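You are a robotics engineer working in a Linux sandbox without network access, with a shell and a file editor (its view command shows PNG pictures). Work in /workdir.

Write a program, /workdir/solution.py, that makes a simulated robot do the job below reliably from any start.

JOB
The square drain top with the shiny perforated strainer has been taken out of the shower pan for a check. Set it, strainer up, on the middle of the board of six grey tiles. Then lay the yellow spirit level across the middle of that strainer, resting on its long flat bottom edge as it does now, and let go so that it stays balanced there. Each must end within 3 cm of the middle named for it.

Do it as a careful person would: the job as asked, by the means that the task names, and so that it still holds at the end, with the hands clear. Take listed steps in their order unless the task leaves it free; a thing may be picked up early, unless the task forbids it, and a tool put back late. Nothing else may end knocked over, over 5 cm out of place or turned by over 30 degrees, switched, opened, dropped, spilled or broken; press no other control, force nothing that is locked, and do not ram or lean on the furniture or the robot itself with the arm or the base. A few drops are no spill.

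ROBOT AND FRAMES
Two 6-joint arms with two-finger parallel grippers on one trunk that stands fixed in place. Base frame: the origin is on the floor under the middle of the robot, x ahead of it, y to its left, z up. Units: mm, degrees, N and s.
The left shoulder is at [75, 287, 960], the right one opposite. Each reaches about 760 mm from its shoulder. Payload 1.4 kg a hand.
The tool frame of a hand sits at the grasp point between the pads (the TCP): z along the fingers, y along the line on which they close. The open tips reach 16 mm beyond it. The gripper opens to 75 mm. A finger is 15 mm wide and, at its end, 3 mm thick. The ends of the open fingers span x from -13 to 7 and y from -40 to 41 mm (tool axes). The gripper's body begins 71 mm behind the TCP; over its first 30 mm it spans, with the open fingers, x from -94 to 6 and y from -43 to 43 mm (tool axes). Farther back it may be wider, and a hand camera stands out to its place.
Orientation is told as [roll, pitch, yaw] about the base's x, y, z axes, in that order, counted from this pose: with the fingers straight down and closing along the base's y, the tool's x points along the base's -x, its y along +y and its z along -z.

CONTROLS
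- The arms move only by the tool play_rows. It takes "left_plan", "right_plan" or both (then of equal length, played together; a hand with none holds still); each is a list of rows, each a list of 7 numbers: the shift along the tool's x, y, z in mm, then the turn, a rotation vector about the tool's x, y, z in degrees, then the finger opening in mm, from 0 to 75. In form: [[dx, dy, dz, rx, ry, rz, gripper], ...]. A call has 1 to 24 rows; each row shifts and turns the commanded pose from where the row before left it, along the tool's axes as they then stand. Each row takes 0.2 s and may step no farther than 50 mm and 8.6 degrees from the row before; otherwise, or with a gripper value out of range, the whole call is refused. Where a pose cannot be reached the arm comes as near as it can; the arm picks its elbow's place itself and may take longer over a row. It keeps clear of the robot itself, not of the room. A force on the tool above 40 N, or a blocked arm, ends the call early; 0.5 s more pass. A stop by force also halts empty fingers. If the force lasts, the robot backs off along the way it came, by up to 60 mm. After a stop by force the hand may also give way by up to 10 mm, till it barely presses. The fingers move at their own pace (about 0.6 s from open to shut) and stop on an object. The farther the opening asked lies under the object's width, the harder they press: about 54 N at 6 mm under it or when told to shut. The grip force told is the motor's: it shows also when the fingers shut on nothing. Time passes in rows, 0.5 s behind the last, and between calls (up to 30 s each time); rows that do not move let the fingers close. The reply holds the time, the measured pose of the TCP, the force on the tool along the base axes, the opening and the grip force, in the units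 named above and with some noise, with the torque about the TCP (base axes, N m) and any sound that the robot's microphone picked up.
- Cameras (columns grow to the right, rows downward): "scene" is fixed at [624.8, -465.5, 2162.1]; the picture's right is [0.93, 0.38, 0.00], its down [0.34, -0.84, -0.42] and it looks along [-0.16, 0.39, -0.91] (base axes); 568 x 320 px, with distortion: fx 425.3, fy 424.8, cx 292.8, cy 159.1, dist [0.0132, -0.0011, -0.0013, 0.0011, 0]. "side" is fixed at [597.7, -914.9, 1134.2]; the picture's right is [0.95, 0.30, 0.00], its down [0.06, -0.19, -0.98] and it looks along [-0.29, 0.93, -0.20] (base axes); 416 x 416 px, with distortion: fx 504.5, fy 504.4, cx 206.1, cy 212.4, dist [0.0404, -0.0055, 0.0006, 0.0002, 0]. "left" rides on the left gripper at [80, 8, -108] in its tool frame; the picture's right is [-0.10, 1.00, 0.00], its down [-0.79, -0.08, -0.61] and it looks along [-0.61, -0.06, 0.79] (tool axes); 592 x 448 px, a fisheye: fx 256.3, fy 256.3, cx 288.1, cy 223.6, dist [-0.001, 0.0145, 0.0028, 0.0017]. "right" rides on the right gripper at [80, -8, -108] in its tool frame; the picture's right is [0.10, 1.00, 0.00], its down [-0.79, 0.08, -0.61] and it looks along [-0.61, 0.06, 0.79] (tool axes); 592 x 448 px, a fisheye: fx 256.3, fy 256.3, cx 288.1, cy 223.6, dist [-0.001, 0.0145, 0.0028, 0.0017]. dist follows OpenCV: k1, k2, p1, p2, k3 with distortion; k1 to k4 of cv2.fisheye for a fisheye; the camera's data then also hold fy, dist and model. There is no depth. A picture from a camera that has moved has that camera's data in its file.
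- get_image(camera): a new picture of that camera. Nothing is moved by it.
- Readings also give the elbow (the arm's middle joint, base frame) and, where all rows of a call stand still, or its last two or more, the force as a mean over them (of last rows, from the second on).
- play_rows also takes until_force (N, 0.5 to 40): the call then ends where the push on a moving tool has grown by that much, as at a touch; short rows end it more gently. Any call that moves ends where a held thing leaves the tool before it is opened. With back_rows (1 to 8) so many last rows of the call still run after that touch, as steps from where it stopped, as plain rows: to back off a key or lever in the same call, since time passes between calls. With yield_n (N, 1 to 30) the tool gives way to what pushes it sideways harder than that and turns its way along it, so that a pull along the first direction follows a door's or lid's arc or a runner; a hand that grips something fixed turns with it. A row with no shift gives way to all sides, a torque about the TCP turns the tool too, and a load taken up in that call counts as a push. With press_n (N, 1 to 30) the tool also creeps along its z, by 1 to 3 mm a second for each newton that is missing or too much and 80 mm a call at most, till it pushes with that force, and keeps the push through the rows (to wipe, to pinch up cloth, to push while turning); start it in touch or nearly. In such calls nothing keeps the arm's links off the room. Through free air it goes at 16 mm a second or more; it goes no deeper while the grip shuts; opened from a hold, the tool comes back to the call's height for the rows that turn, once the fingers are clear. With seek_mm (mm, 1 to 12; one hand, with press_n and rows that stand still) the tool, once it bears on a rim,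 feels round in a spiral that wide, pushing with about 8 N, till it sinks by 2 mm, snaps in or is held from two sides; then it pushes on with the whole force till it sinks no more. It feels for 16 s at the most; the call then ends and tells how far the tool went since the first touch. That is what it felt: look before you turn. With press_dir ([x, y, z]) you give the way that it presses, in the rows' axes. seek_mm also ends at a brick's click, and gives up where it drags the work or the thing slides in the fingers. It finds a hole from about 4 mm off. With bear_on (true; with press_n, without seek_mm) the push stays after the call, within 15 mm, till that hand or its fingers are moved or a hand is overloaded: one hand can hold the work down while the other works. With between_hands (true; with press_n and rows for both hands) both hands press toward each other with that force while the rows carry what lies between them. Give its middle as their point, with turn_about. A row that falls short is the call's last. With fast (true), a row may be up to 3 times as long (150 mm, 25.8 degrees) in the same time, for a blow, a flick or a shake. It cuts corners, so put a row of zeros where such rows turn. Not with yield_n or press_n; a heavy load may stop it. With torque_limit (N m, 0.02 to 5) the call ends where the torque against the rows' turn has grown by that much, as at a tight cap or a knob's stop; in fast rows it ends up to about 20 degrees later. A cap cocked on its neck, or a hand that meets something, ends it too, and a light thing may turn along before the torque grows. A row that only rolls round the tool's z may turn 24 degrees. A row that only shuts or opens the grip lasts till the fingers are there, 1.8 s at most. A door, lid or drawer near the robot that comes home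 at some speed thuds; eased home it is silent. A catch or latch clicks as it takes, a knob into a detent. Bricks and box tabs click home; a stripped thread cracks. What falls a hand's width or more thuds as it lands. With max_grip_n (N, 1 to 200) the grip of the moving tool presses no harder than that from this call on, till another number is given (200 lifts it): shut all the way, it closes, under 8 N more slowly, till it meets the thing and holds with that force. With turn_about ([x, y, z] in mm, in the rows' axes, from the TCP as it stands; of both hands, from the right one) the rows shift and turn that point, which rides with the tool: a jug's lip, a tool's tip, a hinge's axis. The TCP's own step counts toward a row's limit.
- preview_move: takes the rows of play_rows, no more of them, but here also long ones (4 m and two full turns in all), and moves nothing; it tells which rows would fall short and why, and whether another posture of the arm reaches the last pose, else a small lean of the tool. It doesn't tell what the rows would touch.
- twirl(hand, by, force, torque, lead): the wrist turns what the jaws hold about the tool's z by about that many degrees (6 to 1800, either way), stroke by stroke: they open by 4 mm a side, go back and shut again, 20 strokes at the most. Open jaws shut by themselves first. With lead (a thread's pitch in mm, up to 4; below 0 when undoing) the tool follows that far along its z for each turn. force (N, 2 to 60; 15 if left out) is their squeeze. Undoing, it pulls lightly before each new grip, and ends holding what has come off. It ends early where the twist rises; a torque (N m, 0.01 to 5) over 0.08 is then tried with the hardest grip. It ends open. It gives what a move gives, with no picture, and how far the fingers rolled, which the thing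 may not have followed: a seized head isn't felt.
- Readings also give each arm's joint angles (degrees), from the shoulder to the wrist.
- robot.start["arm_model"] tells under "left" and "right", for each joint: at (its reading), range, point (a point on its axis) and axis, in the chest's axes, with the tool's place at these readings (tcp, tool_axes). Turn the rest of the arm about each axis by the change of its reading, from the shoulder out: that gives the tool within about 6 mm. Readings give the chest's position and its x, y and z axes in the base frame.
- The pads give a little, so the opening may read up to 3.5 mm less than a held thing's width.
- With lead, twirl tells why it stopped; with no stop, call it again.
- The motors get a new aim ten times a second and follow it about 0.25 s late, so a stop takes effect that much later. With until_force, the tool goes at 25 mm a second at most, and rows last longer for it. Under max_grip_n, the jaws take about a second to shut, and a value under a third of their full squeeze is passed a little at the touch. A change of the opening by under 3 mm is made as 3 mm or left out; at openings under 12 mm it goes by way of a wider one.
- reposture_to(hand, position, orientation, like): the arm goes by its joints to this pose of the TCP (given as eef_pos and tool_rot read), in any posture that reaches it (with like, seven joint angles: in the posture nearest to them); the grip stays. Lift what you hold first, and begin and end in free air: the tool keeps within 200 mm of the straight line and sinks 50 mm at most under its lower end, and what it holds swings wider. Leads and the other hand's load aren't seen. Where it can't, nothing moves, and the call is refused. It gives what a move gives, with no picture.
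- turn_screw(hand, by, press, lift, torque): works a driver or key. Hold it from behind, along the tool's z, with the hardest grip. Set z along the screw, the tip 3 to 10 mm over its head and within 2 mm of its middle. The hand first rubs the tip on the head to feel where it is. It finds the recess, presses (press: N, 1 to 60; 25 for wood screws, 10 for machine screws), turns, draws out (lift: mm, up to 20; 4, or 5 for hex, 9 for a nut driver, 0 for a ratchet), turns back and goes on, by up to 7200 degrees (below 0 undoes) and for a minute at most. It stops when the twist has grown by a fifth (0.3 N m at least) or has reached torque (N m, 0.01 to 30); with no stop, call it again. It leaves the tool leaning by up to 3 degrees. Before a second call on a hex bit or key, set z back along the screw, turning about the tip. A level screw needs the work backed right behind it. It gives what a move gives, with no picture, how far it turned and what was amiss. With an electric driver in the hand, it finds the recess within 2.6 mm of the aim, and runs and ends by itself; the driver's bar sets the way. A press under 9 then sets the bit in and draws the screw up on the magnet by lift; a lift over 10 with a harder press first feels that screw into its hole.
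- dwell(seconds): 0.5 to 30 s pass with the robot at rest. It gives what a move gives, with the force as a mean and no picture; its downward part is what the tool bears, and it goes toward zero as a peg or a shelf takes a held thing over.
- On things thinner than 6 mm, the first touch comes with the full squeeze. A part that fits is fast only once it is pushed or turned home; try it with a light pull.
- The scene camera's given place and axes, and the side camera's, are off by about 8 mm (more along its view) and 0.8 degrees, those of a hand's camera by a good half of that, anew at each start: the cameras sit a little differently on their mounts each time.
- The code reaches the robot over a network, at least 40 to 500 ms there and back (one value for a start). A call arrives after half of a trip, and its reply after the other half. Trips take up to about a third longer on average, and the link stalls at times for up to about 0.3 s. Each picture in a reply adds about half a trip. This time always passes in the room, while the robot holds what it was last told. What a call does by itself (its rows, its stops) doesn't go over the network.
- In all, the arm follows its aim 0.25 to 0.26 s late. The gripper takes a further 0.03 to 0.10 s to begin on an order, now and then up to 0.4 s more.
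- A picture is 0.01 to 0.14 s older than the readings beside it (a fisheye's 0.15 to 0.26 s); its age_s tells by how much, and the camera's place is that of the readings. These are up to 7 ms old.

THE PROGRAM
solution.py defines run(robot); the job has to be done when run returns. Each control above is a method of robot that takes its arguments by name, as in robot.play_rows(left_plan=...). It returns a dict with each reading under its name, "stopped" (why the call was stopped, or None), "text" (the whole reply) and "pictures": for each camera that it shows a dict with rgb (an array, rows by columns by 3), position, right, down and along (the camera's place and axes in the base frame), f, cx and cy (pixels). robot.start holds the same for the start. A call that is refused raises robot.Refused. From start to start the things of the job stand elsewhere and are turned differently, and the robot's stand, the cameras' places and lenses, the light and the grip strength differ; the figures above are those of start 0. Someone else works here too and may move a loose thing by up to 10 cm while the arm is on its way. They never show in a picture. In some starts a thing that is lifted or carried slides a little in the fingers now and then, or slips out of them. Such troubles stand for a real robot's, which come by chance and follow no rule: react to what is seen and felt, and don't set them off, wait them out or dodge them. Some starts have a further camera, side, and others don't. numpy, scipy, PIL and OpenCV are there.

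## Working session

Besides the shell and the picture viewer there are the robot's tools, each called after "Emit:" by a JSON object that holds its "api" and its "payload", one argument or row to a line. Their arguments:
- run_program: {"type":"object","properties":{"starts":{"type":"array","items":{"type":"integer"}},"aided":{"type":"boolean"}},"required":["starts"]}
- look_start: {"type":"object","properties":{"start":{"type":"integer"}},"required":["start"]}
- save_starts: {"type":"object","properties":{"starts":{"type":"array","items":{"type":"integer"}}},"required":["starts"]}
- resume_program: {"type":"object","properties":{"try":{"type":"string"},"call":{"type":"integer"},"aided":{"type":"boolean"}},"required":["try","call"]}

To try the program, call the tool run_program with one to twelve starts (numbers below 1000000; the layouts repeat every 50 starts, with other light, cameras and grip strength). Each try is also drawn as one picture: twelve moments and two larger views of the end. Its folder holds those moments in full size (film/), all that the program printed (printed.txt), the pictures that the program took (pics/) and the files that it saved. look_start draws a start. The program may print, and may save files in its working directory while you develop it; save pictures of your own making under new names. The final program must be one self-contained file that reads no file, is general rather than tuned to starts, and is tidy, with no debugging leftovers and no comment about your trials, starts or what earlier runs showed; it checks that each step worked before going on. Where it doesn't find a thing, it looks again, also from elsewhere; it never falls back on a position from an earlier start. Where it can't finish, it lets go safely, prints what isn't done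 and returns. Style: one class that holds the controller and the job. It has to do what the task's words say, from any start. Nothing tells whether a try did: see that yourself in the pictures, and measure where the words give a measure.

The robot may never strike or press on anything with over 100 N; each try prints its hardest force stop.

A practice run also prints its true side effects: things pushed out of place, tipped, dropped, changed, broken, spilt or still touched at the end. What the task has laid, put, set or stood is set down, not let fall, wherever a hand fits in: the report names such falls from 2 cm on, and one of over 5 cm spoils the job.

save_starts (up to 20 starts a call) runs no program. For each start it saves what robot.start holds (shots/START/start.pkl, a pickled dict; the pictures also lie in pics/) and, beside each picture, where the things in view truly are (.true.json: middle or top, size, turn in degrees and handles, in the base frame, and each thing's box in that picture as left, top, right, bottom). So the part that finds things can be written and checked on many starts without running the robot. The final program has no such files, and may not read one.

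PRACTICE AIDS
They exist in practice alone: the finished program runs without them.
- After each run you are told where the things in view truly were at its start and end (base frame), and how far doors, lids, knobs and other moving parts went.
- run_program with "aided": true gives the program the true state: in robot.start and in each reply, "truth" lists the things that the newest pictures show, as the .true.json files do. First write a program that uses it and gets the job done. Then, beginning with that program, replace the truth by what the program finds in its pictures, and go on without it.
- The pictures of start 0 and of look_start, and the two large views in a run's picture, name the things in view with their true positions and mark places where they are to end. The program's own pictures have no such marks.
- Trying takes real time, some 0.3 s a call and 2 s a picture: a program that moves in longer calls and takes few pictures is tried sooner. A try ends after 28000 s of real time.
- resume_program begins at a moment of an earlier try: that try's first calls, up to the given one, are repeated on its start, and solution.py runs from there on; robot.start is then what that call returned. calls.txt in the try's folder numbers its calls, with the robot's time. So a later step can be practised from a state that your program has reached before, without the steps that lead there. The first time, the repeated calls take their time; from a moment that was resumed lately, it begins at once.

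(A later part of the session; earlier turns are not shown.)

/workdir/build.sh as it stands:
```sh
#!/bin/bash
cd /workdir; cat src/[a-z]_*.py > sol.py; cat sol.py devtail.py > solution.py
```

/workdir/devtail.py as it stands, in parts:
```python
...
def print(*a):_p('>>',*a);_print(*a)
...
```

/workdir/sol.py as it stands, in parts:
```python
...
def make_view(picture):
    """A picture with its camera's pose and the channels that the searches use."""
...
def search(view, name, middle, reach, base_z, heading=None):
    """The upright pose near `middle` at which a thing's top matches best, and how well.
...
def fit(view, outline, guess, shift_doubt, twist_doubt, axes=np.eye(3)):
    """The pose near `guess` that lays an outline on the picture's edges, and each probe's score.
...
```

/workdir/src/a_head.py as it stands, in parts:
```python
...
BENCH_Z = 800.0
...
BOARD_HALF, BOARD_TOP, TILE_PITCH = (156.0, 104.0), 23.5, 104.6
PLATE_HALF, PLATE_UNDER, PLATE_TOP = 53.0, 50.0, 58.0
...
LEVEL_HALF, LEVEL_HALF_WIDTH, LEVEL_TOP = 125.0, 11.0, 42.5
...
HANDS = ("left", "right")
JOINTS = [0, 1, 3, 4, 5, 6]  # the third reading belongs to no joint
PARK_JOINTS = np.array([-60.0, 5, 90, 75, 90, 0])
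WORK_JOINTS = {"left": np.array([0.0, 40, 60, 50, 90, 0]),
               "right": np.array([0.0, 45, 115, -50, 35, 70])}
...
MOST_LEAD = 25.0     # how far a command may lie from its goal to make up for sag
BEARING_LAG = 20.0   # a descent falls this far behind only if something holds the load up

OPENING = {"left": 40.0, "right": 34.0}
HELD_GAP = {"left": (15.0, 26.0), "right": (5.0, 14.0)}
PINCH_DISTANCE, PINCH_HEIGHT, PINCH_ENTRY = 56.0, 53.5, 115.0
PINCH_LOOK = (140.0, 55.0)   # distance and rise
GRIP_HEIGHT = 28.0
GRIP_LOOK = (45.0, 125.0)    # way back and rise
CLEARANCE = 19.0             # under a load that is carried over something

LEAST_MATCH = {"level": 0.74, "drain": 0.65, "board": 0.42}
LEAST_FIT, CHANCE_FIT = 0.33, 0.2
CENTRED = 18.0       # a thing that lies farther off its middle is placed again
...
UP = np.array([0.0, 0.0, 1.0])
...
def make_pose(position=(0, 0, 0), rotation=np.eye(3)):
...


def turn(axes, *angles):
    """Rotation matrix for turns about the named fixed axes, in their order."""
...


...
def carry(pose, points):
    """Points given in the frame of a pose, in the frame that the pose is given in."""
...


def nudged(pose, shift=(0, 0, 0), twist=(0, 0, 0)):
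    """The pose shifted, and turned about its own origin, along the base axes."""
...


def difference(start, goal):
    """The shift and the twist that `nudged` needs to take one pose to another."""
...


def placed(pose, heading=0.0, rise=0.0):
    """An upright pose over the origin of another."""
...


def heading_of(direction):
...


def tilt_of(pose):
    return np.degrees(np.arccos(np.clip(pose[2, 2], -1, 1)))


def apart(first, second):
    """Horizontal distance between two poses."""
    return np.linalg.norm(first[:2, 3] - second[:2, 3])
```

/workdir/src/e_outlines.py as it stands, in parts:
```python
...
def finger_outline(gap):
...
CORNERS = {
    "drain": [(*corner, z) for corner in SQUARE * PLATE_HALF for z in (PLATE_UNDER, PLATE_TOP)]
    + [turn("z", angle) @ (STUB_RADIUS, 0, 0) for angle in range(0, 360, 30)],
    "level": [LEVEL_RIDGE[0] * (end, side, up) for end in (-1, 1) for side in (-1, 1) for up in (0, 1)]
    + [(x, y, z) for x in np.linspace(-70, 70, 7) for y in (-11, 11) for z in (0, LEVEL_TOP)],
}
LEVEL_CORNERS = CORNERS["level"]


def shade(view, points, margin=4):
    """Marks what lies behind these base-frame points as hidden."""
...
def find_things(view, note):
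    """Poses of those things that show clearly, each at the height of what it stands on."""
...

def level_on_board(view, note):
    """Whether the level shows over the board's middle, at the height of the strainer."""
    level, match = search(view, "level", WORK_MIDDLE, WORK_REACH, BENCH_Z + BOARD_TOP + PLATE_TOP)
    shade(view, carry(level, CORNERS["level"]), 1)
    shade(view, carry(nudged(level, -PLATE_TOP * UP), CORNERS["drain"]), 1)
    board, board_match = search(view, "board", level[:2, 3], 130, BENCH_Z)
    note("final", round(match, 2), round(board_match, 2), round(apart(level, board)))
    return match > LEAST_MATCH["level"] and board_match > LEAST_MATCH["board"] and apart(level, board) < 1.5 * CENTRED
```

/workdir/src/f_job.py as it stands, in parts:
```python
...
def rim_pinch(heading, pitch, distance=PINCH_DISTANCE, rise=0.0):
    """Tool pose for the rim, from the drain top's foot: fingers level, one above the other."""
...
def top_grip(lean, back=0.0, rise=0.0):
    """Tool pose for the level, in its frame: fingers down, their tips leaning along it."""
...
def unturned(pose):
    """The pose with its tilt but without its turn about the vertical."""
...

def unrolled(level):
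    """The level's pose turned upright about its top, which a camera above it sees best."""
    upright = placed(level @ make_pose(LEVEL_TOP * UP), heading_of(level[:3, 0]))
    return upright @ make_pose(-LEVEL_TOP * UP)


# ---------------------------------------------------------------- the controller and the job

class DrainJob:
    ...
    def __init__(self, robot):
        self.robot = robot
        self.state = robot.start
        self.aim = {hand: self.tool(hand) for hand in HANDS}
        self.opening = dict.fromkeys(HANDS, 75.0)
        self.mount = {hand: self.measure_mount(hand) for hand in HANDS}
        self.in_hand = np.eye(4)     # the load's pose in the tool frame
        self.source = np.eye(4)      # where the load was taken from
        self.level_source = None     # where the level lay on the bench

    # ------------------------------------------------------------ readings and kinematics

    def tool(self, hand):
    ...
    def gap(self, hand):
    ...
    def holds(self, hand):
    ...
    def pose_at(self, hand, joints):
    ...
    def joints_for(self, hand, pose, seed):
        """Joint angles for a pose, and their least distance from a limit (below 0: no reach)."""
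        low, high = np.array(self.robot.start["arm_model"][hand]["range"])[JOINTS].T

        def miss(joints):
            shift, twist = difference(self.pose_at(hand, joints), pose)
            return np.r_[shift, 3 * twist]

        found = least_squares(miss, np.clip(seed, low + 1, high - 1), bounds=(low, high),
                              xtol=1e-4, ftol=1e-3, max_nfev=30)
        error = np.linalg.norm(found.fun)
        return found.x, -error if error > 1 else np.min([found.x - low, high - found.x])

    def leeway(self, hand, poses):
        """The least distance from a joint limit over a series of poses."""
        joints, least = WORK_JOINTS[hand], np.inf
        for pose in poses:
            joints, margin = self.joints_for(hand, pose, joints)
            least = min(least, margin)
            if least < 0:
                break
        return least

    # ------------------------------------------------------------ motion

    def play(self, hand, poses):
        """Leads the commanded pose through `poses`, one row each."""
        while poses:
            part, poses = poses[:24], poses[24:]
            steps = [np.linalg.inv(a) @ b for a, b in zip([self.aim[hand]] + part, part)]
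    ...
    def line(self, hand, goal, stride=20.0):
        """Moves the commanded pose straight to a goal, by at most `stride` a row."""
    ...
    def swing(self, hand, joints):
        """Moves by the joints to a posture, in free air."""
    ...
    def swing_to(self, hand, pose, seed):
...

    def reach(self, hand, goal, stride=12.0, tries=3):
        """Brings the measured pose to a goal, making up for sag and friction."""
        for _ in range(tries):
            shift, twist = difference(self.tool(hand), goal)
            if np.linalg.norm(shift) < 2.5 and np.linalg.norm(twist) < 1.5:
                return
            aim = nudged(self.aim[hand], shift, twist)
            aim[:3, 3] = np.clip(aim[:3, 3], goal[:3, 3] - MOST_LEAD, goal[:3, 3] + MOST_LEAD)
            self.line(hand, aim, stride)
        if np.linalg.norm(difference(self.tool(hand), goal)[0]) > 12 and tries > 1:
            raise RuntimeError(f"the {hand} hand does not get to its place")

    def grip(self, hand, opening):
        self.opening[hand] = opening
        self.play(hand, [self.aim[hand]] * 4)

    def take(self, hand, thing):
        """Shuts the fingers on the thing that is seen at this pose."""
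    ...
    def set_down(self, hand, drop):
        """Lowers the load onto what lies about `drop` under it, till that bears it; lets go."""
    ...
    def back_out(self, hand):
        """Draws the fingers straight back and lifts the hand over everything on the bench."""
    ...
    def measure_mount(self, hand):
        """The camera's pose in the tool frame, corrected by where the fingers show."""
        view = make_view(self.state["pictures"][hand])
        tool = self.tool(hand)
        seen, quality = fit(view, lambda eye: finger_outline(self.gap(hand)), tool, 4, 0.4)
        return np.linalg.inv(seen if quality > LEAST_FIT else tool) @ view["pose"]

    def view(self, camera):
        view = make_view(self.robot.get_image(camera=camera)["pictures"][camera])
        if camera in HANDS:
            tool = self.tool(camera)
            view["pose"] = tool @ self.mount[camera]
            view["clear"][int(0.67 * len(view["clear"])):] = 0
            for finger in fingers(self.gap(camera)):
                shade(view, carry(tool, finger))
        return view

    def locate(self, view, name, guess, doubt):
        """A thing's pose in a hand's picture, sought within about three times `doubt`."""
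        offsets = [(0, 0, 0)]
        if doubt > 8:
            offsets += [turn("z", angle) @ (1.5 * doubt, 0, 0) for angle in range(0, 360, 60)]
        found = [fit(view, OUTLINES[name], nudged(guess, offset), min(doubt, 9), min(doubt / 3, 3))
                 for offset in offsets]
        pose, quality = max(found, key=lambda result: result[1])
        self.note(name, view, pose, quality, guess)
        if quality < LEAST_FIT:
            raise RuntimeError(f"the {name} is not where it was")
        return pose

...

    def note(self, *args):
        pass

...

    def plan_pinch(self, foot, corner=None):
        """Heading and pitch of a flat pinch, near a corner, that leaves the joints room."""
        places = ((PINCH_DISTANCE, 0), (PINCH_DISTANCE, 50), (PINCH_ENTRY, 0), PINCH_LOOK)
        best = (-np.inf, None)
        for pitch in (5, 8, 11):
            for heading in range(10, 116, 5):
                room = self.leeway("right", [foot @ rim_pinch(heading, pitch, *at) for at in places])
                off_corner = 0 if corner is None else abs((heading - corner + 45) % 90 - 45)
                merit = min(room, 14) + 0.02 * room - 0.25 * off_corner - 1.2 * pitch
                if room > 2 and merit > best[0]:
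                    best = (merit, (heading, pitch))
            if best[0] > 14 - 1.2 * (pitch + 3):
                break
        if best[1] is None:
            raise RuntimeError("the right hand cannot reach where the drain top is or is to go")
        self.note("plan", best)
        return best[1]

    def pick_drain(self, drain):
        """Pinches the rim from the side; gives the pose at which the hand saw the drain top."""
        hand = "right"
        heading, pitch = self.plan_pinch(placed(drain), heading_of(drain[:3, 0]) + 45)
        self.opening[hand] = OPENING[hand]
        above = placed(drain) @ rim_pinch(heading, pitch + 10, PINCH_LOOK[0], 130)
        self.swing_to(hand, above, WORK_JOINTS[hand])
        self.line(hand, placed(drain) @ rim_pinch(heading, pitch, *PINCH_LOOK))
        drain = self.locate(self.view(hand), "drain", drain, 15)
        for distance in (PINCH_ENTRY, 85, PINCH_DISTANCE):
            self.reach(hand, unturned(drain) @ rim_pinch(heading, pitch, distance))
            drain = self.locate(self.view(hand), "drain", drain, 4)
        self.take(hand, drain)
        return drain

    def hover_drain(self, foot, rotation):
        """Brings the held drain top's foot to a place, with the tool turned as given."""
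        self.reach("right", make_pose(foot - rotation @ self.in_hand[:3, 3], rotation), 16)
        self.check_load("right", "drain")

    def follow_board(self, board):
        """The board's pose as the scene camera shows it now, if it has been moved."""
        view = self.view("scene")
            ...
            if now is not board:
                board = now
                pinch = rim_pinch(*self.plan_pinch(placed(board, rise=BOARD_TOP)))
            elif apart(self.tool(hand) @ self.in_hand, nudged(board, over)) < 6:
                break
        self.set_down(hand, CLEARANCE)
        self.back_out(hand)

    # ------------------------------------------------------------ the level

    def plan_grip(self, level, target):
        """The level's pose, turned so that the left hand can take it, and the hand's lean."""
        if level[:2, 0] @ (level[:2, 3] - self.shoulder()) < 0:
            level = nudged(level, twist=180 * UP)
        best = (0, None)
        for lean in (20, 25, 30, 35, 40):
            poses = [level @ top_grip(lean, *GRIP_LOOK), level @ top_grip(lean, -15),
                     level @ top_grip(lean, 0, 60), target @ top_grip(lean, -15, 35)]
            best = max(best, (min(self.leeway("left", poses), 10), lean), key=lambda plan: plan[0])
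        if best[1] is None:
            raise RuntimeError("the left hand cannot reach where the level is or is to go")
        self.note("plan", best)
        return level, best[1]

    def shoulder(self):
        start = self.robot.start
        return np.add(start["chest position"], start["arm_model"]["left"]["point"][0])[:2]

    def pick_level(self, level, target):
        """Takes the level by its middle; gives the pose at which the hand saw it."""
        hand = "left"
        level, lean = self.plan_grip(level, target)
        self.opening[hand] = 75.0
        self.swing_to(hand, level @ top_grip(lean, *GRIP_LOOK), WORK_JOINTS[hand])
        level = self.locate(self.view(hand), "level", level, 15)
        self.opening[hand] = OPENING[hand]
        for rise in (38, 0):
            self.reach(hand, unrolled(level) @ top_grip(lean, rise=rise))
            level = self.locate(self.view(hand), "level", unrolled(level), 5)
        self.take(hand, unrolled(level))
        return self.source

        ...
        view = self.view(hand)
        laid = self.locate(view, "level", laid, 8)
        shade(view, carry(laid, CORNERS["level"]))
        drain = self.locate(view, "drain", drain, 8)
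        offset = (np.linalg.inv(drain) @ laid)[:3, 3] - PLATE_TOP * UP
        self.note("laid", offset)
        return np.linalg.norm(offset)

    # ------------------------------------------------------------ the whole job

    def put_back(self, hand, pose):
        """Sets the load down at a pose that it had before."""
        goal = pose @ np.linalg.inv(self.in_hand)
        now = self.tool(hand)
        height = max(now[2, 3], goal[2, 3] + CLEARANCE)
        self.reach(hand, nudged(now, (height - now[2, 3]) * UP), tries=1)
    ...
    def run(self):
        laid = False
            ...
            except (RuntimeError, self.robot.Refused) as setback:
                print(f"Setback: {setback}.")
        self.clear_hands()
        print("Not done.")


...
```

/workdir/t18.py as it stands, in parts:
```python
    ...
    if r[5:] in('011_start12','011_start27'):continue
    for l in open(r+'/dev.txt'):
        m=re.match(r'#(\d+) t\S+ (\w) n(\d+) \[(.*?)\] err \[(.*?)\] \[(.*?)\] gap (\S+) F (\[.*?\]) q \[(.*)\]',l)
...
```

```bash
cd /workdir && sed -i "s#open(r+'/dev.txt')#open(r+('/dev.txt' if os.path.exists(r+'/dev.txt') else '/printed.txt'))#" t18.py && python t18.py
```

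```text
l empty 412 hor [ 2.3  7.5 13.9 31.7] z [-13.7 -10.4   1.6  29.1  37.8] [('011_start19', 232, 32, 27), ('011_start19', 230, 16, 20), ('011_start19', 244, 16, 20), ('011_start19', 243, 15, 17)]
l held 537 hor [ 7.3 13.1 19.7 41.9] z [-33.4 -25.5  -6.6  37.5  45.8] [('011_start19', 253, 42, 18), ('011_start19', 150, 39, 23), ('011_start19', 256, 32, 43), ('011_start19', 228, 22, 33)]
r empty 334 hor [2.1 3.7 4.3 6.4] z [-9.9 -8.2  1.1  5.7  6.9] [('008_start1', 37, 6, -3), ('008_start2', 35, 5, -7), ('008_start1', 5, 4, 2), ('011_start23', 2, 4, -1)]
r held 323 hor [2.4 4.4 5.1 5.7] z [-25.1 -20.1  -7.2  17.8  19.5] [('008_start0', 17, 6, -18), ('008_start1', 21, 5, -9), ('009_start10', 17, 5, -19), ('009_start3', 23, 5, -7)]
08_start0   Dz [-2, -2, -2, -2] [-2] Lz [-6, -4, -4] [-4, -4, -5, -2]
08_start1   Dz [-6, -5, -2, -1] [0] Lz [0, -1, 0] [-1, -2, -1, -2]
08_start2   Dz [-4, -4, -3, -3] [-1] Lz [0, -3, -3] [-2, -3, -3, -2]
09_start10  Dz [2, -1, 0, -2] [2] Lz [-2, -5, -4] [-5, -3, -2, 0]
09_start11  Dz [0, 14, 12, 12] [16] Lz [-8, -2, -3] [-2, -2, 0, 0]
09_start12  Dz [1, 3, 3, 4] [6] Lz [-2, -3, -3] [-4]
09_start13  Dz [0, -2, -2, 0] [2] Lz [5, 1, 1] [2, 3, 5, 4]
09_start14  Dz [3, 4, 5, 5] [7] Lz [7, 2, 3] [2, 3, 4, 4]
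09_start3   Dz [-3, -2, 0, -1] [1] Lz [4, 1, 2] [2, 3, 5, 5]
09_start4   Dz [-5, -7, -6, -6] [-5] Lz [4, 2, 2] [1, 2, 5, 5]
09_start5   Dz [1, 2, 4, 6] [7] Lz [1, 0, 0] [0, -2, 0, 0]
09_start6   Dz [18, 21, 22, 22] [26] Lz [-3, -6, -5] [-6, -5, -5, -5]
09_start7   Dz [-5, -3, -4, -3] [-2] Lz [-2, -3, -2] [-3, -2, 0, -1]
09_start8   Dz [3, 3, 3, 3] [6] Lz [-2, -4, -3] [-4, -3, -1, -1]
09_start9   Dz [-1, -3, -1, 1] [3] Lz [9, 3, 5] [5, 5, 8, 6]
10_start15  Dz [-6, -6, -5, -6] [-4, -3, -2] Lz [0, -1, -1] [0, 0, 0, 0, -1, -1]
10_start16  Dz [-6, -6, -6, -6] [-5, -7] Lz [0, 1, 2] [3, 2, 3, 2, 3, 3]
10_start17  Dz [-3, -2, -1, 0] [2, 6] Lz [6, 3, 2] [3, 3, 2, 4, 5, 5]
11_start18  Dz [-4, -4, -4, -3] [-1, 2, 2] Lz [4, 0, 1] [1, 1, 0, 1, 1, 0, 1]
11_start19  Dz [2, 2, 2, 3] [6, 8] Lz [15, 6, 7] [3, 3, 9, 4]
11_start20  Dz [6, 7, 8, 8] [10, 9] Lz [-1, -1, -1] [0, 0, 0, 0, 1, 1]
11_start21  Dz [2, 2, 2, 3] [5, 7] Lz [-3, -4, -3] [-3, -4, -3, -4, -2, -2]
11_start22  Dz [-1, -5, -4, -4] [-1, 0] Lz [6, 0, 1] [2, 3, 5, 5, 6, 8, 8]
11_start23  Dz [-13, -13, -12, -13] [-12, -12] Lz [-13, -5, -5] [-4, -6, -6, -7, -5, -6]
11_start24  Dz [12, 12, 15, 16] [20, 25, 25] Lz [0, -2, -1] [0, 0, 0, 0, 1, 1]
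11_start25  Dz [-1, 2, 2, 3] [3, 5] Lz [-1, -2, -3] [-3, -3, -3, -2, -2, -1]
11_start26  Dz [8, 7, 9, 10] [13, 12, 14] Lz [-13, -10, -8] [-8, -8, -8, -7, -5, -5]
11_start28  Dz [-2, -1, 0, -1] [2, 1] Lz [4, 1, 1] [1, 1, 2, 2, 3, 3]
[[-148.0, 173.0], [-88.0, 118.0], [0.0, 0.0], [2.0, 175.0], [-88.0, 88.0], [2.0, 178.0], [-118.0, 118.0]]
```

```bash
cd /workdir && cp -r src tmp/src_v2 && python - <<'EOF'
s=open('src/f_job.py').read()
def rep(a,b):
    global s
    assert s.count(a)==1,a
    s=s.replace(a,b)
def between(a,b,new):
    global s
    i=s.index(a);j=s.index(b,i);s=s[:i]+new+s[j:]

rep('''        self.level_source = None     # where the level lay on the bench
''','''        self.level_source = None     # where the level lay on the bench
        self.setbacks = []
''')
rep('''        return found.x, -error if error > 1 else np.min([found.x - low, high - found.x])
''','''        room = np.min([(found.x - low) / STRETCH_CAUTION, high - found.x])
        return found.x, -error if error > 1 else room
''')
rep('''                break
        return least
''','''                break
        return least

    def variety(self):
        """A random bonus that leads to another plan once the same setback has come twice."""
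        repeats = self.setbacks.count(self.setbacks[-1]) - 1 if self.setbacks else 0
        return np.random.uniform(0, 4 * min(repeats, 2))
''')
between('    def reach(self','    def grip(self','''    def lead(self, hand):
        """How far the commanded pose lies from the measured one."""
        return difference(self.tool(hand), self.aim[hand])[0]

    def feel_way(self, hand, goal, stride):
        """Like `line`, but in short stretches; gives up where something holds the hand back."""
        start, lead = self.aim[hand], self.lead(hand)
        shift, twist = difference(start, goal)
        length = np.linalg.norm(shift[:2])
        count = 1 + int(length / 45)
        for part in np.arange(1, count + 1) / count:
            self.line(hand, nudged(start, part * shift, part * twist), stride)
            behind = self.lead(hand) - lead
            if behind[:2] @ shift[:2] > BLOCKED_LAG[hand] * length:
                self.line(hand, nudged(self.aim[hand], -1.5 * behind), stride)
                raise RuntimeError(f"something is in the way of the {hand} hand")

    def reach(self, hand, goal, stride=12.0, tries=3):
        """Brings the measured pose to a goal, making up for sag and friction."""
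        for _ in range(tries):
            shift, twist = difference(self.tool(hand), goal)
            if np.linalg.norm(shift) < 2.5 and np.linalg.norm(twist) < 1.5:
                return
            aim = nudged(self.aim[hand], shift, twist)
            aim[:3, 3] = np.clip(aim[:3, 3], goal[:3, 3] - MOST_LEAD, goal[:3, 3] + MOST_LEAD)
            self.feel_way(hand, aim, stride)
        if np.linalg.norm(difference(self.tool(hand), goal)[0]) > 12 and tries > 1:
            raise RuntimeError(f"the {hand} hand does not get to its place")

''')
between('        seen, quality = fit(view, lambda eye','    def view(self','''        seen, scores = fit(view, lambda eye: finger_outline(self.gap(hand)), tool, 4, 0.4)
        return np.linalg.inv(seen if scores.mean() > LEAST_FIT else tool) @ view["pose"]

''')
between('    def locate(self','    def note(self','''    def find(self, view, name, guess, doubt):
        """A thing's pose in a hand's picture, sought within about three times `doubt`."""
        pose, quality = locate(view, name, guess, doubt, min(np.min(doubt) / 3, 3), guess[:3, :3])
        self.note(name, view, pose, quality, guess)
        if quality < LEAST_FIT:
            raise RuntimeError(f"the {name} is not where it was")
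        return pose

    def load(self, hand):
        return self.tool(hand) @ self.in_hand

    def check_load(self, hand, name):
        """Looks how the load sits in the fingers now; gives the view, with the load shaded."""
        if not self.holds(hand):
            raise RuntimeError(f"the {name} has slipped out of the fingers")
        view, axes = self.view(hand), self.tool(hand)[:3, :3]
        pose, quality = locate(view, name, self.load(hand), (4, 3, 4), (4, 4, 2), axes)
        if quality < GOOD_FIT:
            slid, better = locate(view, name, self.load(hand), (15, 4, 15), (5, 14, 2), axes)
            if better > quality + 0.05:
                pose, quality = slid, better
        self.note(name, view, pose, quality, self.load(hand))
        if quality < LEAST_FIT - 0.05:
            raise RuntimeError(f"the {name} does not sit in the fingers as it did")
        self.in_hand = np.linalg.inv(self.tool(hand)) @ pose
        shade(view, carry(pose, CORNERS[name]))
        return view

''')
between('    def plan_pinch','    # ------------------------------------------------------------ the level','''    def plan_pinch(self, foot, corner=None):
        """Heading and pitch of a flat pinch, near a corner, that leaves the joints room."""
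        places = ((PINCH_DISTANCE, 0), (PINCH_DISTANCE, 50), *PINCH_APPROACH[:2])
        best = (-np.inf, None)
        for pitch in (5, 8, 11):
            for heading in range(10, 116, 5):
                room = self.leeway("right", [foot @ rim_pinch(heading, pitch, *at) for at in places])
                off_corner = 0 if corner is None else abs((heading - corner + 45) % 90 - 45)
                merit = min(room, 14) + 0.02 * room - 0.25 * off_corner - 1.2 * pitch + self.variety()
                if room > 2 and merit > best[0]:
                    best = (merit, (heading, pitch))
            if best[0] > 14 - 1.2 * (pitch + 3):
                break
        if best[1] is None:
            raise RuntimeError("the right hand cannot reach where the drain top is or is to go")
        self.note("plan", best)
        return best[1]

    def pick_drain(self, drain):
        """Pinches the rim from the side; gives the pose at which the hand saw the drain top."""
        hand = "right"
        heading, pitch = self.plan_pinch(placed(drain), heading_of(drain[:3, 0]) + 45)
        self.opening[hand] = OPENING[hand]
        above = placed(drain) @ rim_pinch(heading, pitch + 20, *PINCH_LOOK)
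        self.swing_to(hand, above, WORK_JOINTS[hand])
        drain = self.find(self.view(hand), "drain", drain, 15)
        for place in PINCH_APPROACH:
            self.reach(hand, unturned(drain) @ rim_pinch(heading, pitch, *place))
            drain = self.find(self.view(hand), "drain", drain, 7 if place[1] else 4)
        pinch = rim_pinch(heading, pitch)
        for _ in range(3):
            self.reach(hand, unturned(drain) @ pinch)
            drain = self.find(self.view(hand), "drain", drain, 4)
            if np.linalg.norm(difference(self.tool(hand), unturned(drain) @ pinch)[0]) < 5:
                self.take(hand, drain)
                return drain
        raise RuntimeError("the fingers do not get round the drain top's rim")

    def hover_drain(self, foot, rotation):
        """Holds the drain top just over a place, with the tool turned as given."""
        held = make_pose(rotation=rotation) @ self.in_hand
        lowest = carry(held, CORNERS["drain"])[:, 2].min()
        place = np.r_[foot[:2] - held[:2, 3], foot[2] + CLEARANCE - lowest]
        self.reach("right", make_pose(place, rotation), 16)
        self.check_load("right", "drain")

    def move_drain(self, board, drain):
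        hand = "right"
        pinch = rim_pinch(*self.plan_pinch(placed(board, rise=BOARD_TOP)))
        error = self.pick_drain(drain)[:3, 3] - drain[:3, 3]  # the arm's frame less the scene's
        for _ in range(2):
            self.hover_drain(np.r_[drain[:2, 3], BENCH_Z + BOARD_TOP] + error, self.aim[hand][:3, :3])
        for _ in range(5):
            self.hover_drain(board[:3, 3] + BOARD_TOP * UP + error, pinch[:3, :3])
            view = self.view("scene")
            held = upright(nudged(self.load(hand), -error), PLATE_TOP)
            seen, match = search(view, "drain", held[:2, 3], 40, held[2, 3], heading_of(held[:3, 0]))
            self.note("held", match, seen[:3, 3] - held[:3, 3])
            if match > 0.85 * LEAST_MATCH["drain"]:
                error += held[:3, 3] - seen[:3, 3]
            moved = moved_to(view, "board", board)
            if moved is not None:
                board = moved
                pinch = rim_pinch(*self.plan_pinch(placed(board, rise=BOARD_TOP)))
            elif apart(self.load(hand), nudged(board, error)) < 7:
                break
        self.set_down(hand, CLEARANCE)
        self.back_out(hand)

''')
between('    def plan_grip','    def shoulder','''    def plan_grip(self, level, target):
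        """The level's pose, turned so that the left hand can take it, and the hand's lean."""
        if level[:2, 0] @ (level[:2, 3] - self.shoulder()) < 0:
            level = nudged(level, twist=180 * UP)
        best = (-np.inf, None)
        for lean in range(20, 46, 5):
            room = self.leeway("left", [level @ top_grip(lean, *GRIP_LOOK), level @ top_grip(lean, -15),
                                        level @ top_grip(lean, 0, 60), target @ top_grip(lean, -15, 35)])
            merit = min(room, 14) - 0.1 * lean + self.variety()
            if room > 0 and merit > best[0]:
                best = (merit, lean)
        if best[1] is None:
            raise RuntimeError("the left hand cannot reach where the level is or is to go")
        self.note("plan", best)
        return level, best[1]

''')
between('    def pick_level','    # ------------------------------------------------------------ the whole job','''    def find_level(self, guess, doubt):
        return upright(self.find(self.view("left"), "level", guess, doubt), LEVEL_TOP)

    def pick_level(self, level, target):
        """Takes the level by its middle; gives the pose at which the hand saw it."""
        hand = "left"
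        level, lean = self.plan_grip(level, target)
        self.opening[hand] = 75.0
        self.swing_to(hand, level @ top_grip(lean, *GRIP_LOOK), WORK_JOINTS[hand])
        level = self.find_level(level, (40, 14, 12))
        for rise, limits in ((42, (6, 3, 8)), (0, (6, 5, 5))):
            for _ in range(4):
                self.reach(hand, level @ top_grip(lean, rise=rise), 12 if rise else 7, 3 if rise else 1)
                level = self.find_level(level, 6)
                miss = carry(np.linalg.inv(level), self.tool(hand)[:3, 3]) - (GRIP_HEIGHT + rise) * UP
                if np.all(abs(miss) < limits) or not rise and abs(miss[1]) > 8:
                    break
            if np.any(abs(miss) > 1.6 * np.array(limits)):
                raise RuntimeError("the fingers do not get round the level")
            if rise:
                self.grip(hand, OPENING[hand])
        self.take(hand, level)
        return level

    def hover_level(self, pose, tries=3):
        """Brings the held level to a pose; gives the view from there."""
        self.reach("left", pose @ np.linalg.inv(self.in_hand), 16, tries)
        return self.check_load("left", "level")

    def carry_level(self, target, low):
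        """Carries the level at the height `low` till it is beside the target, then up to it."""
        start, pivot = self.source, np.r_[self.shoulder(), 0]
        if apart(start, target) > 170:
            self.hover_level(nudged(start, max(low - start[2, 3], CLEARANCE) * UP))
            if np.linalg.norm(self.in_hand[:3, 3]) > GRIP_HEIGHT + 12:
                raise RuntimeError("the level has slid in the fingers")
            side = np.sign((start[:3, 3] - target[:3, 3]) @ target[:3, 1])
            twist = side * np.degrees(140 / np.linalg.norm(target[:2, 3] - pivot[:2])) * UP
            start = nudged(make_pose(pivot), twist=twist) @ nudged(target, -pivot)
            self.hover_level(nudged(start, (low - start[2, 3]) * UP), 2)
        self.hover_level(nudged(start, (target[2, 3] + 28 - start[2, 3]) * UP))
        side = np.sign((start[:3, 3] - target[:3, 3]) @ target[:3, 1])
        return self.hover_level(target @ make_pose((-25, 70 * side, 28)), 1)

    def move_level(self, drain, level):
        """Lays the level on the strainer; gives how far the hand saw it from the middle."""
        hand = "left"
        heading = heading_of(drain[:2, 3] - self.shoulder())
        error = self.pick_level(level, placed(drain, heading, PLATE_TOP))[:3, 3] - level[:3, 3]
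        if apart(level, drain) > 170:
            self.level_source = self.source
            if moved_to(self.view("scene"), "drain", drain) is not None:
                raise RuntimeError("the drain top has been moved")
        drain = nudged(drain, error)
        view = self.carry_level(placed(drain, heading, PLATE_TOP), drain[2, 3] + CLEARANCE)
        drain = self.find(view, "drain", drain, 15)
        for rise in (25, 12, 12, 12):
            target = unturned(drain) @ placed(np.eye(4), heading, PLATE_TOP + rise)
            drain = self.find(self.hover_level(target), "drain", drain, 4)
            offset = carry(np.linalg.inv(unturned(drain)), self.load(hand)[:3, 3])
            if rise < 25 and np.linalg.norm(offset[:2]) < 6:
                break
        self.set_down(hand, offset[2] - PLATE_TOP)
        self.opening[hand] = 75.0
        self.back_out(hand)
        view = self.view(hand)
        laid = unturned(drain) @ make_pose((*offset[:2], PLATE_TOP), turn("z", heading))
        laid = self.find(view, "level", laid, 8)
        shade(view, carry(laid, CORNERS["level"]))
        drain = self.find(view, "drain", drain, 8)
        offset = carry(np.linalg.inv(drain), laid[:3, 3]) - PLATE_TOP * UP
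        self.note("laid", offset)
        return np.linalg.norm(offset)

''')
between('def unrolled','# ---------------------------------------------------------------- the controller','''def upright(pose, height):
    """A thing's pose turned upright about its top, which a camera above it sees best."""
    return placed(pose @ make_pose(height * UP), heading_of(pose[:3, 0]), -height)


''')
rep('''                print(f"Setback: {setback}.")
''','''                print(f"Setback: {setback}.")
                self.setbacks.append(str(setback))
''')
open('src/f_job.py','w').write(s)

s=open('src/e_outlines.py').read()
rep('LEVEL_CORNERS = CORNERS["level"]\n','')
rep('def level_on_board','''def moved_to(view, name, pose):
    """The pose at which a thing shows now if it has been moved from this one, or else None."""
    now, match = search(view, name, pose[:2, 3], 130, pose[2, 3])
    _, old_match = search(view, name, pose[:2, 3], 6, pose[2, 3], heading_of(pose[:3, 0]))
    return now if match > max(0.9 * LEAST_MATCH[name], old_match + 0.08) else None


def level_on_board''')
open('src/e_outlines.py','w').write(s)

s=open('src/a_head.py').read()
rep('OPENING = {"left": 40.0','OPENING = {"left": 44.0')
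rep('''PINCH_DISTANCE, PINCH_HEIGHT, PINCH_ENTRY = 56.0, 53.5, 115.0
PINCH_LOOK = (140.0, 55.0)   # distance and rise
''','''PINCH_DISTANCE, PINCH_HEIGHT = 56.0, 53.5
PINCH_LOOK = (95.0, 135.0)   # distance and rise
PINCH_APPROACH = ((135.0, 45.0), (115.0, 0.0), (85.0, 0.0))
''')
rep('CLEARANCE = 19.0 ','CLEARANCE = 22.0 ')
rep('LEAST_FIT, CHANCE_FIT = 0.33, 0.2','CHANCE_FIT, LEAST_FIT, GOOD_FIT = 0.2, 0.33, 0.42')
rep('''BEARING_LAG''','''BLOCKED_LAG = {"left": 18.0, "right": 12.0}
BEARING_LAG''')
rep('''PARK_JOINTS =''','''STRETCH_CAUTION = np.array([1, 1, 3, 1, 1, 1])  # the elbow needs more room than the others
PARK_JOINTS =''')
open('src/a_head.py','w').write(s)
EOF
./build.sh; cat > t19.py <<'EOF'
from dv import *
import json
class R:
    pass
class J(DrainJob):
    def play(s,hand,poses):
        s.low=min(carry(p,[(0,0,16),(0,43,-71),(0,-43,-71),(-94,43,-71),(-94,-43,-71),(80,0,-108)])[:,2].min() for p in poses);s.aim[hand]=poses[-1]
    def joints(s,h):return PARK_JOINTS
    def note(s,*a):s.last=a
for k in range(30):
    r=R();r.start=st=pickle.load(open(f'shots/{k}/start.pkl','rb'));j=J(r)
    f=find_things(make_view(st['pictures']['scene']),lambda *a:0)
    for h in HANDS:j.aim[h]=j.pose_at(h,PARK_JOINTS)
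    d=f['drain'];h,p=j.plan_pinch(placed(d),heading_of(d[:3,0])+45);ab=placed(d)@rim_pinch(h,p+20,*PINCH_LOOK)
    q,m=j.joints_for('right',ab,WORK_JOINTS['right']);j.swing(  'right',q);lo=j.low
    b=f['board'];hb=j.plan_pinch(placed(b,rise=BOARD_TOP))
    t=placed(b,heading_of(b[:2,3]-j.shoulder()),BOARD_TOP+PLATE_TOP);L,lean=j.plan_grip(f['level'],t)
    ql,ml=j.joints_for('left',t@top_grip(lean,0,28),WORK_JOINTS['left'])
    print(k,(h,p),round(m),round(lo),hb,'lean',lean,round(j.last[1][0]+.1*lean),ql.round().astype(int))
EOF
OMP_NUM_THREADS=1 timeout 570 python t19.py
```

```text
0 (45, 8) 34 966 (80, 5) lean 20 14 [31 33 71 56 90  0]
1 (50, 5) 33 967 (80, 5) lean 20 14 [20 37 66 58 90  0]
2 (45, 5) 33 967 (80, 5) lean 20 14 [25 34 69 56 90  0]
3 (45, 5) 35 966 (75, 5) lean 25 14 [34 40 61 54 90  0]
4 (55, 5) 31 965 (80, 5) lean 20 14 [25 25 83 52 90  0]
5 (50, 11) 37 967 (90, 5) lean 20 14 [ 19  10 103  47  90   0]
6 (40, 5) 30 965 (75, 5) lean 20 14 [37 37 65 58 90  0]
7 (45, 5) 34 966 (75, 5) lean 25 14 [28 38 64 53 90  0]
8 (45, 5) 33 968 (75, 5) lean 25 14 [28 38 64 53 90  0]
9 (45, 5) 35 966 (75, 5) lean 20 14 [27 41 58 61 90  0]
10 (45, 8) 33 966 (70, 5) lean 25 14 [41 39 63 53 90  0]
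11 (45, 8) 36 966 (85, 5) lean 20 14 [27 24 85 51 90  0]
12 (45, 5) 33 965 (75, 5) lean 20 14 [25 41 59 60 90  0]
13 (45, 8) 35 966 (75, 5) lean 20 14 [34 36 67 57 90  0]
14 (40, 8) 36 965 (85, 5) lean 20 14 [28 24 85 51 90  0]
15 (50, 5) 34 967 (75, 5) lean 25 14 [26 40 61 54 90  0]
16 (50, 5) 33 965 (80, 5) lean 20 14 [26 28 80 53 90  0]
17 (45, 5) 34 966 (80, 5) lean 20 14 [23 33 71 56 90  0]
18 (45, 8) 34 966 (85, 5) lean 20 14 [29 15 97 48 90  0]
19 (45, 5) 33 967 (75, 5) lean 20 14 [30 39 62 59 90  0]
20 (40, 8) 34 966 (75, 8) lean 20 14 [41 33 71 56 90  0]
21 (50, 8) 33 966 (90, 5) lean 20 14 [ 32   7 107  46  90   0]
22 (35, 11) 37 967 (80, 8) lean 20 14 [45 24 84 51 90  0]
23 (55, 5) 31 966 (85, 5) lean 20 14 [23 22 88 50 90  0]
24 (50, 11) 38 967 (85, 5) lean 20 14 [26 17 94 49 90  0]
25 (45, 8) 35 966 (85, 5) lean 20 14 [37 23 87 51 90  0]
26 (40, 5) 34 967 (70, 5) lean 30 14 [36 42 60 49 90  0]
27 (50, 11) 38 967 (90, 5) lean 20 14 [ 39  10 103  47  90   0]
28 (45, 5) 32 965 (80, 5) lean 20 14 [32 34 70 56 90  0]
29 (45, 5) 34 967 (80, 5) lean 20 14 [32 35 68 57 90  0]
```

```bash
cd /workdir && grep -n "" runs/011_start19/dev.txt | sed -n '38,75p' | sed -E 's/ +/ /g; s/\[ /[/g; s/ \]/]/g; s/\.0\b//g' | cut -c1-170
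```

```text
38:#32 t65.1 r n6 [446.4 -38.9 998.2] err [-1. -0.3 -6.] [-0. 1. 0.1] gap 34.5 F [-1.2, 0, -3.3] q [14 22 114 -21 30 65]
39:#34 t76.4 r n48 [205.6 -549.9 1014.7] err [0.4 1.8 -2.4] [0.7 -0.2 0.1] gap 34.5 F [0.6, -1.2, -0.9] q [-60 5 90 75 90 0]
40: ~ square [490, 74, 852] -59 tilt 0
41: NOTE match level 0.98 [518. 308. 830.]
42: NOTE match drain 1.27 [486. 68. 810.]
43: NOTE match board 0.74 [476. 64. 800.]
44:SURVEY board 0.00 [476. 64. 800.] 104 e[-1. -6.] drain 0.00 [487.1 68.3 823.5] 20 e[-2.9 -5.7] level 0.00 [516.6 314.5 800.] 0 e[-0.4 -12.5]
45: NOTE plan (10, 20)
46:#36 t83.7 l n15 [467.7 316.6 955.5] err [-3.9 2.1 2.5] [0.1 0.3 0.2] gap 75 F [-3.4, 0.1, -0.7] q [-2 22 84 54 89 -2]
47: FIT#37 level q0.99 [533.6 326.1 814.3] yaw -3 up [-5.1 -0.] d [17. 11.6 14.3] e [14.7 -0.9 14.7]
48:#38 t87.5 l n9 [530.6 322.8 880.3] err [-3.1 -1.2 2.6] [0. 0.1 0.2] gap 40 F [-10.6, -1, -1.1] q [-3 38 77 45 88 -6]
49:#39 t88.5 l n1 [530.7 326. 880.8] err [-2.2 -1.2 3.3] [-0. -0.2 0.3] gap 40 F [-2.7, -1, -0.1] q [-3 38 77 45 88 -6]
50: FIT#40 level q1.00 [529.4 331. 805.8] yaw -3 up [-6. 0.1] d [-0.4 4.9 -8.4] e [10.2 4. 6.2]
51:#41 t90.7 l n4 [529.9 330.2 836.5] err [2.7 -2.1 6.2] [0.1 -0.7 0.1] gap 40 F [-0.9, -0.2, 2.1] q [-4 40 83 36 88 -7]
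52:#42 t91.7 l n1 [524.8 331.4 830.9] err [2.5 -1.8 3.6] [0.1 -0.4 -0.1] gap 40 F [-1.7, -1.5, 1.4] q [-4 40 84 36 88 -7]
53:#43 t92.6 l n1 [524.9 331.5 830.4] err [2.4 -1.3 0.5] [0.1 -0.3 -0.2] gap 40 F [7.4, -0.4, -0.5] q [-4 40 84 36 88 -7]
54: FIT#44 level q1.00 [525.1 330.9 806.7] yaw -3 up [-6. -0.5] d [0.1 -0.2 1.1] e [5.8 3.7 7.1]
55:#45 t95.2 l n4 [523.6 331.9 829.1] err [1.1 -0.9 -0.8] [0.1 -0. -0.2] gap 20.8 F [1.1, 0.1, 0.4] q [-4 40 85 36 88 -7]
56:#46 t96.6 l n3 [515. 331.7 851.] err [-8.8 -0.7 -22.7] [-0. 3.2 -0.1] gap 20.8 F [1, -0.9, -6.3] q [-4 39 81 44 88 -7]
57:#47 t97.7 l n2 [526.1 331.7 874.8] err [-7.6 -0.5 -20.8] [-0. 3.2 -0.1] gap 20.8 F [8.7, 0.9, -4] q [-4 37 79 44 88 -7]
58: ~ torped [519, 328, 865] 0 tilt 1
59: FIT#48 level q0.55 [522.7 330.3 846.7] yaw -5 up [0.2 -1.4] d [0.9 -0.4 -4.2] e [3.8 1.8 3.2]
60: FIT#48 level q1.00 [527.8 330.1 852.4] yaw -3 up [-6.2 0.6] d [5.9 -0.6 1.5] e [6.4 2.4 8.8]
61:#49 t101.3 l n9 [559.8 208.5 880.8] err [-4.6 4.1 -11.5] [0.5 1.6 0.4] gap 20.8 F [-13.2, 1.6, -6] q [10 55 46 65 86 -17]
62: ~ torped [552, 215, 877] -25 tilt 4
63: FIT#50 level q1.00 [558.6 207.7 858.4] yaw -28 up [-1.2 0.6] d [-0.5 0.4 0.1] e [6.2 -7.1 2.9]
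64:#51 t103.4 l n4 [598.5 201.3 930.3] err [0. 0. 0.] [0. 0. 0.] gap 20.8 F [-20.4, 4.1, -13] q [10 63 20 74 86 -17]
65:#52 t104.7 l n3 [594.2 202.4 896.6] err [0. 0. 0.] [0. 0. 0.] gap 20.8 F [-32.4, 5.8, -16] q [10 63 28 69 86 -17]
66:>> Setback: the left arm was stopped: stopped in row 3 (left hand): the force on the tool passed its limit at 40 N (the readings are from after the stop); the commande
67:#53 t107.9 l n10 [516.9 330.8 876.9] err [-5. -0.9 -19.7] [-0.1 3.1 -0.6] gap 20.8 F [10.7, 0.3, -2.8] q [-4 45 65 60 89 -7]
68:#54 t109.1 l n2 [521.3 331.4 894.4] err [-5.6 -1.2 -21.9] [-0. 3.2 -0.5] gap 20.8 F [12.8, 0.1, -3.5] q [-4 42 66 58 89 -7]
69:#55 t110.7 l n4 [521.2 332.1 854.5] err [-6.3 -0.8 -15.2] [0.1 2.3 -0.4] gap 20.8 F [5.8, 1.1, -2.2] q [-4 42 74 49 89 -7]
70:#56 t112.3 l n4 [520.9 332.5 847.6] err [-6.6 -0.4 -12.1] [0.1 2. -0.3] gap 20.8 F [1.3, -0.7, -2.3] q [-4 42 76 47 89 -7]
71:#57 t113.8 l n4 [522.3 332.1 842.5] err [-5.2 -0.8 -7.2] [0.1 1.5 -0.4] gap 20.8 F [0.4, -0.9, -1.2] q [-4 43 77 45 89 -7]
72:#58 t115.4 l n4 [523.6 332.6 835.2] err [-3.9 -0.3 -4.5] [0.2 1.1 -0.4] gap 20.8 F [1.2, 0.5, 0.7] q [-4 43 78 43 89 -7]
73:#59 t116.7 l n3 [523.2 332.8 832.] err [-4.3 -0.1 -1.3] [0.2 1. -0.3] gap 20.8 F [3.7, 0.3, 3.1] q [-4 43 79 42 89 -7]
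74:#60 t118.1 l n3 [526.6 333.2 828.8] err [-0.9 0.3 1.5] [0.2 0. -0.3] gap 20.8 F [1.6, 0, 2.7] q [-4 43 79 40 89 -7]
75:#61 t119.5 l n3 [526.7 333.3 827.5] err [-0.8 0.4 6.2] [0.3 -0.1 -0.3] gap 20.8 F [3.4, 0.4, 3.6] q [-4 43 80 40 89 -7]
```

```bash
cd /workdir && python - <<'EOF'
s=open('src/f_job.py').read()
def rep(a,b):
    global s
    assert s.count(a)==1,a
    s=s.replace(a,b)
def between(a,b,new):
    global s
    i=s.index(a);j=s.index(b,i);s=s[:i]+new+s[j:]
between('def upright','# ---------------------------------------------------------------- the controller','''def unrolled(level):
    """The level's pose without a roll about its top, which a camera above it hardly sees."""
    rotation = turn("yz", pitch_of(level), heading_of(level[:3, 0]))
    return make_pose(carry(level, LEVEL_TOP * UP), rotation) @ make_pose(-LEVEL_TOP * UP)


''')
rep('''upright(self.find(self.view("left"), "level", guess, doubt), LEVEL_TOP)''','''unrolled(self.find(self.view("left"), "level", guess, doubt))''')
rep('''upright(nudged(self.load(hand), -error), PLATE_TOP)''','''nudged(self.load(hand) @ make_pose(PLATE_TOP * UP), -error - PLATE_TOP * UP)''')
rep('range(20, 46, 5)','range(20, 41, 5)')
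rep('''            room = self.leeway("left", [level @ top_grip(lean, *GRIP_LOOK), level @ top_grip(lean, -15),
                                        level @ top_grip(lean, 0, 60), target @ top_grip(lean, -15, 35)])
''','''            sagging = top_grip(lean - 6, -20, 45)
            room = self.leeway("left", [level @ top_grip(lean, *GRIP_LOOK), level @ top_grip(lean),
                                        level @ sagging, target @ sagging])
''')
rep('''        view = self.carry_level(placed(drain, heading, PLATE_TOP), drain[2, 3] + CLEARANCE)
''','''        pitched = make_pose(rotation=turn("y", pitch_of(self.source)))
        view = self.carry_level(placed(drain, heading, PLATE_TOP) @ pitched, drain[2, 3] + CLEARANCE)
''')
open('src/f_job.py','w').write(s)
s=open('src/a_head.py').read()
between('def tilt_of','def apart','''def pitch_of(pose):
    return -np.degrees(np.arcsin(pose[2, 0]))


''')
open('src/a_head.py','w').write(s)
EOF
./build.sh; OMP_NUM_THREADS=1 timeout 570 python t19.py | awk '{print $1,$8,$9,$10}' | tr '\n' ';'
```

```text
0 lean 25 14;1 lean 30 14;2 lean 25 14;3 lean 35 14;4 lean 20 14;5 lean 20 14;6 lean 25 14;7 lean 30 14;8 lean 30 14;9 lean 30 14;10 lean 30 14;11 lean 20 14;12 lean 30 14;13 lean 25 14;14 lean 20 14;15 lean 35 14;16 lean 20 14;17 lean 25 14;18 lean 20 14;19 lean 30 14;20 lean 25 14;21 lean 20 14;22 lean 20 14;23 lean 20 14;24 lean 20 14;25 lean 20 14;26 lean 40 14;27 lean 20 14;28 lean 25 14;29 lean 25 14;
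```

Emit:
{"api": "run_program", "payload": {
  "starts": [12,19,27,24],
  "aided": true
}}

```text
start 12: the program ran to its end; ended at 184 s after 95 calls; force stops 0; side effects: none; picture: runs/012_start12/film.png
truly, at the start (base frame, mm): square drain top middle [530.0, -220.0, 829.0], turned -90.0 degrees; tiled sample board middle [484.0, 88.0, 812.0], turned 76.0 degrees; torpedo level middle [421.0, 302.0, 821.0], turned 0.0 degrees; cement board middle [480.0, -705.0, 806.0], turned -90.0 degrees; chrome strainer middle [530.0, -220.0, 856.0], turned -90.0 degrees
truly, at the end (base frame, mm): square drain top middle [486.0, 88.0, 852.0], turned -57.0 degrees; tiled sample board middle [484.0, 88.0, 812.0], turned 76.0 degrees; torpedo level middle [489.0, 83.0, 903.0], turned -20.0 degrees; cement board middle [480.0, -705.0, 806.0], turned -90.0 degrees; direction switch middle [436.0, -855.0, 827.0], slid to 0.0 (shut 0.0, open 14.0)
truly, parts that move: direction switch slides from 0 (shut) to 14 (open) mm: 0 at the start, 0 to 0 on the way, 0 at the end; gauge power button slides from 0 (shut) to 2 (open) mm: -0 at the start, -0 to -0 on the way, -0 at the end
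Done: the drain top stands on the board, with the level across it.

start 19: the program ran to its end; ended at 277 s after 143 calls; force stops 0; side effects: none; picture: runs/012_start19/film.png
truly, at the start (base frame, mm): square drain top middle [580.0, -220.0, 829.0], turned -90.0 degrees; tiled sample board middle [477.0, 70.0, 812.0], turned 104.0 degrees; torpedo level middle [517.0, 327.0, 821.0], turned 0.0 degrees; cement board middle [530.0, -705.0, 806.0], turned -90.0 degrees; chrome strainer middle [580.0, -220.0, 856.0], turned -90.0 degrees
truly, at the end (base frame, mm): square drain top middle [488.0, 72.0, 852.0], turned -59.0 degrees; tiled sample board middle [477.0, 70.0, 812.0], turned 104.0 degrees; torpedo level middle [488.0, 71.0, 903.0], turned -26.0 degrees; cement board middle [530.0, -705.0, 806.0], turned -90.0 degrees
truly, parts that move: gauge power button slides from 0 (shut) to 2 (open) mm: -0 at the start, -0 to -0 on the way, -0 at the end
Done: the drain top stands on the board, with the level across it.

start 27: the program ran to its end; ended at 178 s after 101 calls; force stops 0; side effects: none; picture: runs/012_start27/film.png
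truly, at the start (base frame, mm): square drain top middle [480.0, -170.0, 829.0], turned -90.0 degrees; tiled sample board middle [357.0, 68.0, 812.0], turned -2.0 degrees; torpedo level middle [399.0, 481.0, 821.0], turned 0.0 degrees; front left screw middle [310.0, -585.0, 798.0], turned -90.0 degrees; cement board middle [430.0, -655.0, 806.0], turned -90.0 degrees; chrome strainer middle [480.0, -170.0, 856.0], turned -90.0 degrees; front right screw middle [310.0, -725.0, 798.0], turned -90.0 degrees; height block middle [625.0, -325.0, 806.0], turned -12.0 degrees; direction switch middle [386.0, -805.0, 827.0], slid to 0.0 (shut 0.0, open 14.0)
truly, at the end (base frame, mm): square drain top middle [356.0, 70.0, 852.0], turned -48.0 degrees; tiled sample board middle [357.0, 68.0, 812.0], turned -2.0 degrees; torpedo level middle [357.0, 70.0, 903.0], turned -38.0 degrees; cement board middle [430.0, -655.0, 806.0], turned -90.0 degrees; direction switch middle [386.0, -805.0, 827.0], slid to 0.0 (shut 0.0, open 14.0); cordless driver middle [370.0, -886.0, 826.0], turned 6.0 degrees; clutch ring middle [437.0, -829.0, 827.0], turned to 0.0 degrees (shut 0.0, open 180.0); driver chuck middle [470.0, -826.0, 827.0], turned to 0.0 degrees (shut 0.0, open 360.0)
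truly, parts that move: direction switch slides from 0 (shut) to 14 (open) mm: 0 at the start, 0 to 0 on the way, 0 at the end; clutch ring turns from 0 (shut) to 180 (open) degrees: 0 at the start, 0 to 0 on the way, 0 at the end; driver trigger slides from 0 (shut) to 8 (open) mm: -0 at the start, -0 to -0 on the way, -0 at the end; driver chuck turns from 0 (shut) to 360 (open) degrees: 0 at the start, 0 to 0 on the way, 0 at the end; gauge power button slides from 0 (shut) to 2 (open) mm: -0 at the start, -0 to -0 on the way, -0 at the end
Done: the drain top stands on the board, with the level across it.

start 24: the program ran to its end; ended at 190 s after 99 calls; force stops 0; side effects: none; picture: runs/012_start24/film.png
truly, at the start (base frame, mm): square drain top middle [480.0, -170.0, 829.0], turned -90.0 degrees; tiled sample board middle [420.0, 115.0, 812.0], turned 98.0 degrees; torpedo level middle [334.0, 404.0, 821.0], turned 0.0 degrees; front left screw middle [310.0, -585.0, 798.0], turned -90.0 degrees; cement board middle [430.0, -655.0, 806.0], turned -90.0 degrees; chrome strainer middle [480.0, -170.0, 856.0], turned -90.0 degrees; front right screw middle [310.0, -725.0, 798.0], turned -90.0 degrees; height block middle [625.0, -325.0, 806.0], turned -12.0 degrees; direction switch middle [386.0, -805.0, 827.0], slid to 0.0 (shut 0.0, open 14.0)
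truly, at the end (base frame, mm): square drain top middle [419.0, 117.0, 852.0], turned -56.0 degrees; tiled sample board middle [420.0, 115.0, 812.0], turned 98.0 degrees; torpedo level middle [420.0, 117.0, 903.0], turned -29.0 degrees; cement board middle [430.0, -655.0, 806.0], turned -90.0 degrees; direction switch middle [386.0, -805.0, 827.0], slid to 0.0 (shut 0.0, open 14.0); cordless driver middle [370.0, -886.0, 826.0], turned 6.0 degrees; clutch ring middle [437.0, -829.0, 827.0], turned to 0.0 degrees (shut 0.0, open 180.0); driver chuck middle [470.0, -826.0, 827.0], turned to 0.0 degrees (shut 0.0, open 360.0)
truly, parts that move: direction switch slides from 0 (shut) to 14 (open) mm: 0 at the start, 0 to 0 on the way, 0 at the end; clutch ring turns from 0 (shut) to 180 (open) degrees: 0 at the start, 0 to 0 on the way, 0 at the end; driver trigger slides from 0 (shut) to 8 (open) mm: -0 at the start, -0 to -0 on the way, -0 at the end; driver chuck turns from 0 (shut) to 360 (open) degrees: 0 at the start, 0 to 0 on the way, 0 at the end; gauge power button slides from 0 (shut) to 2 (open) mm: -0 at the start, -0 to -0 on the way, -0 at the end
Done: the drain top stands on the board, with the level across it.
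```

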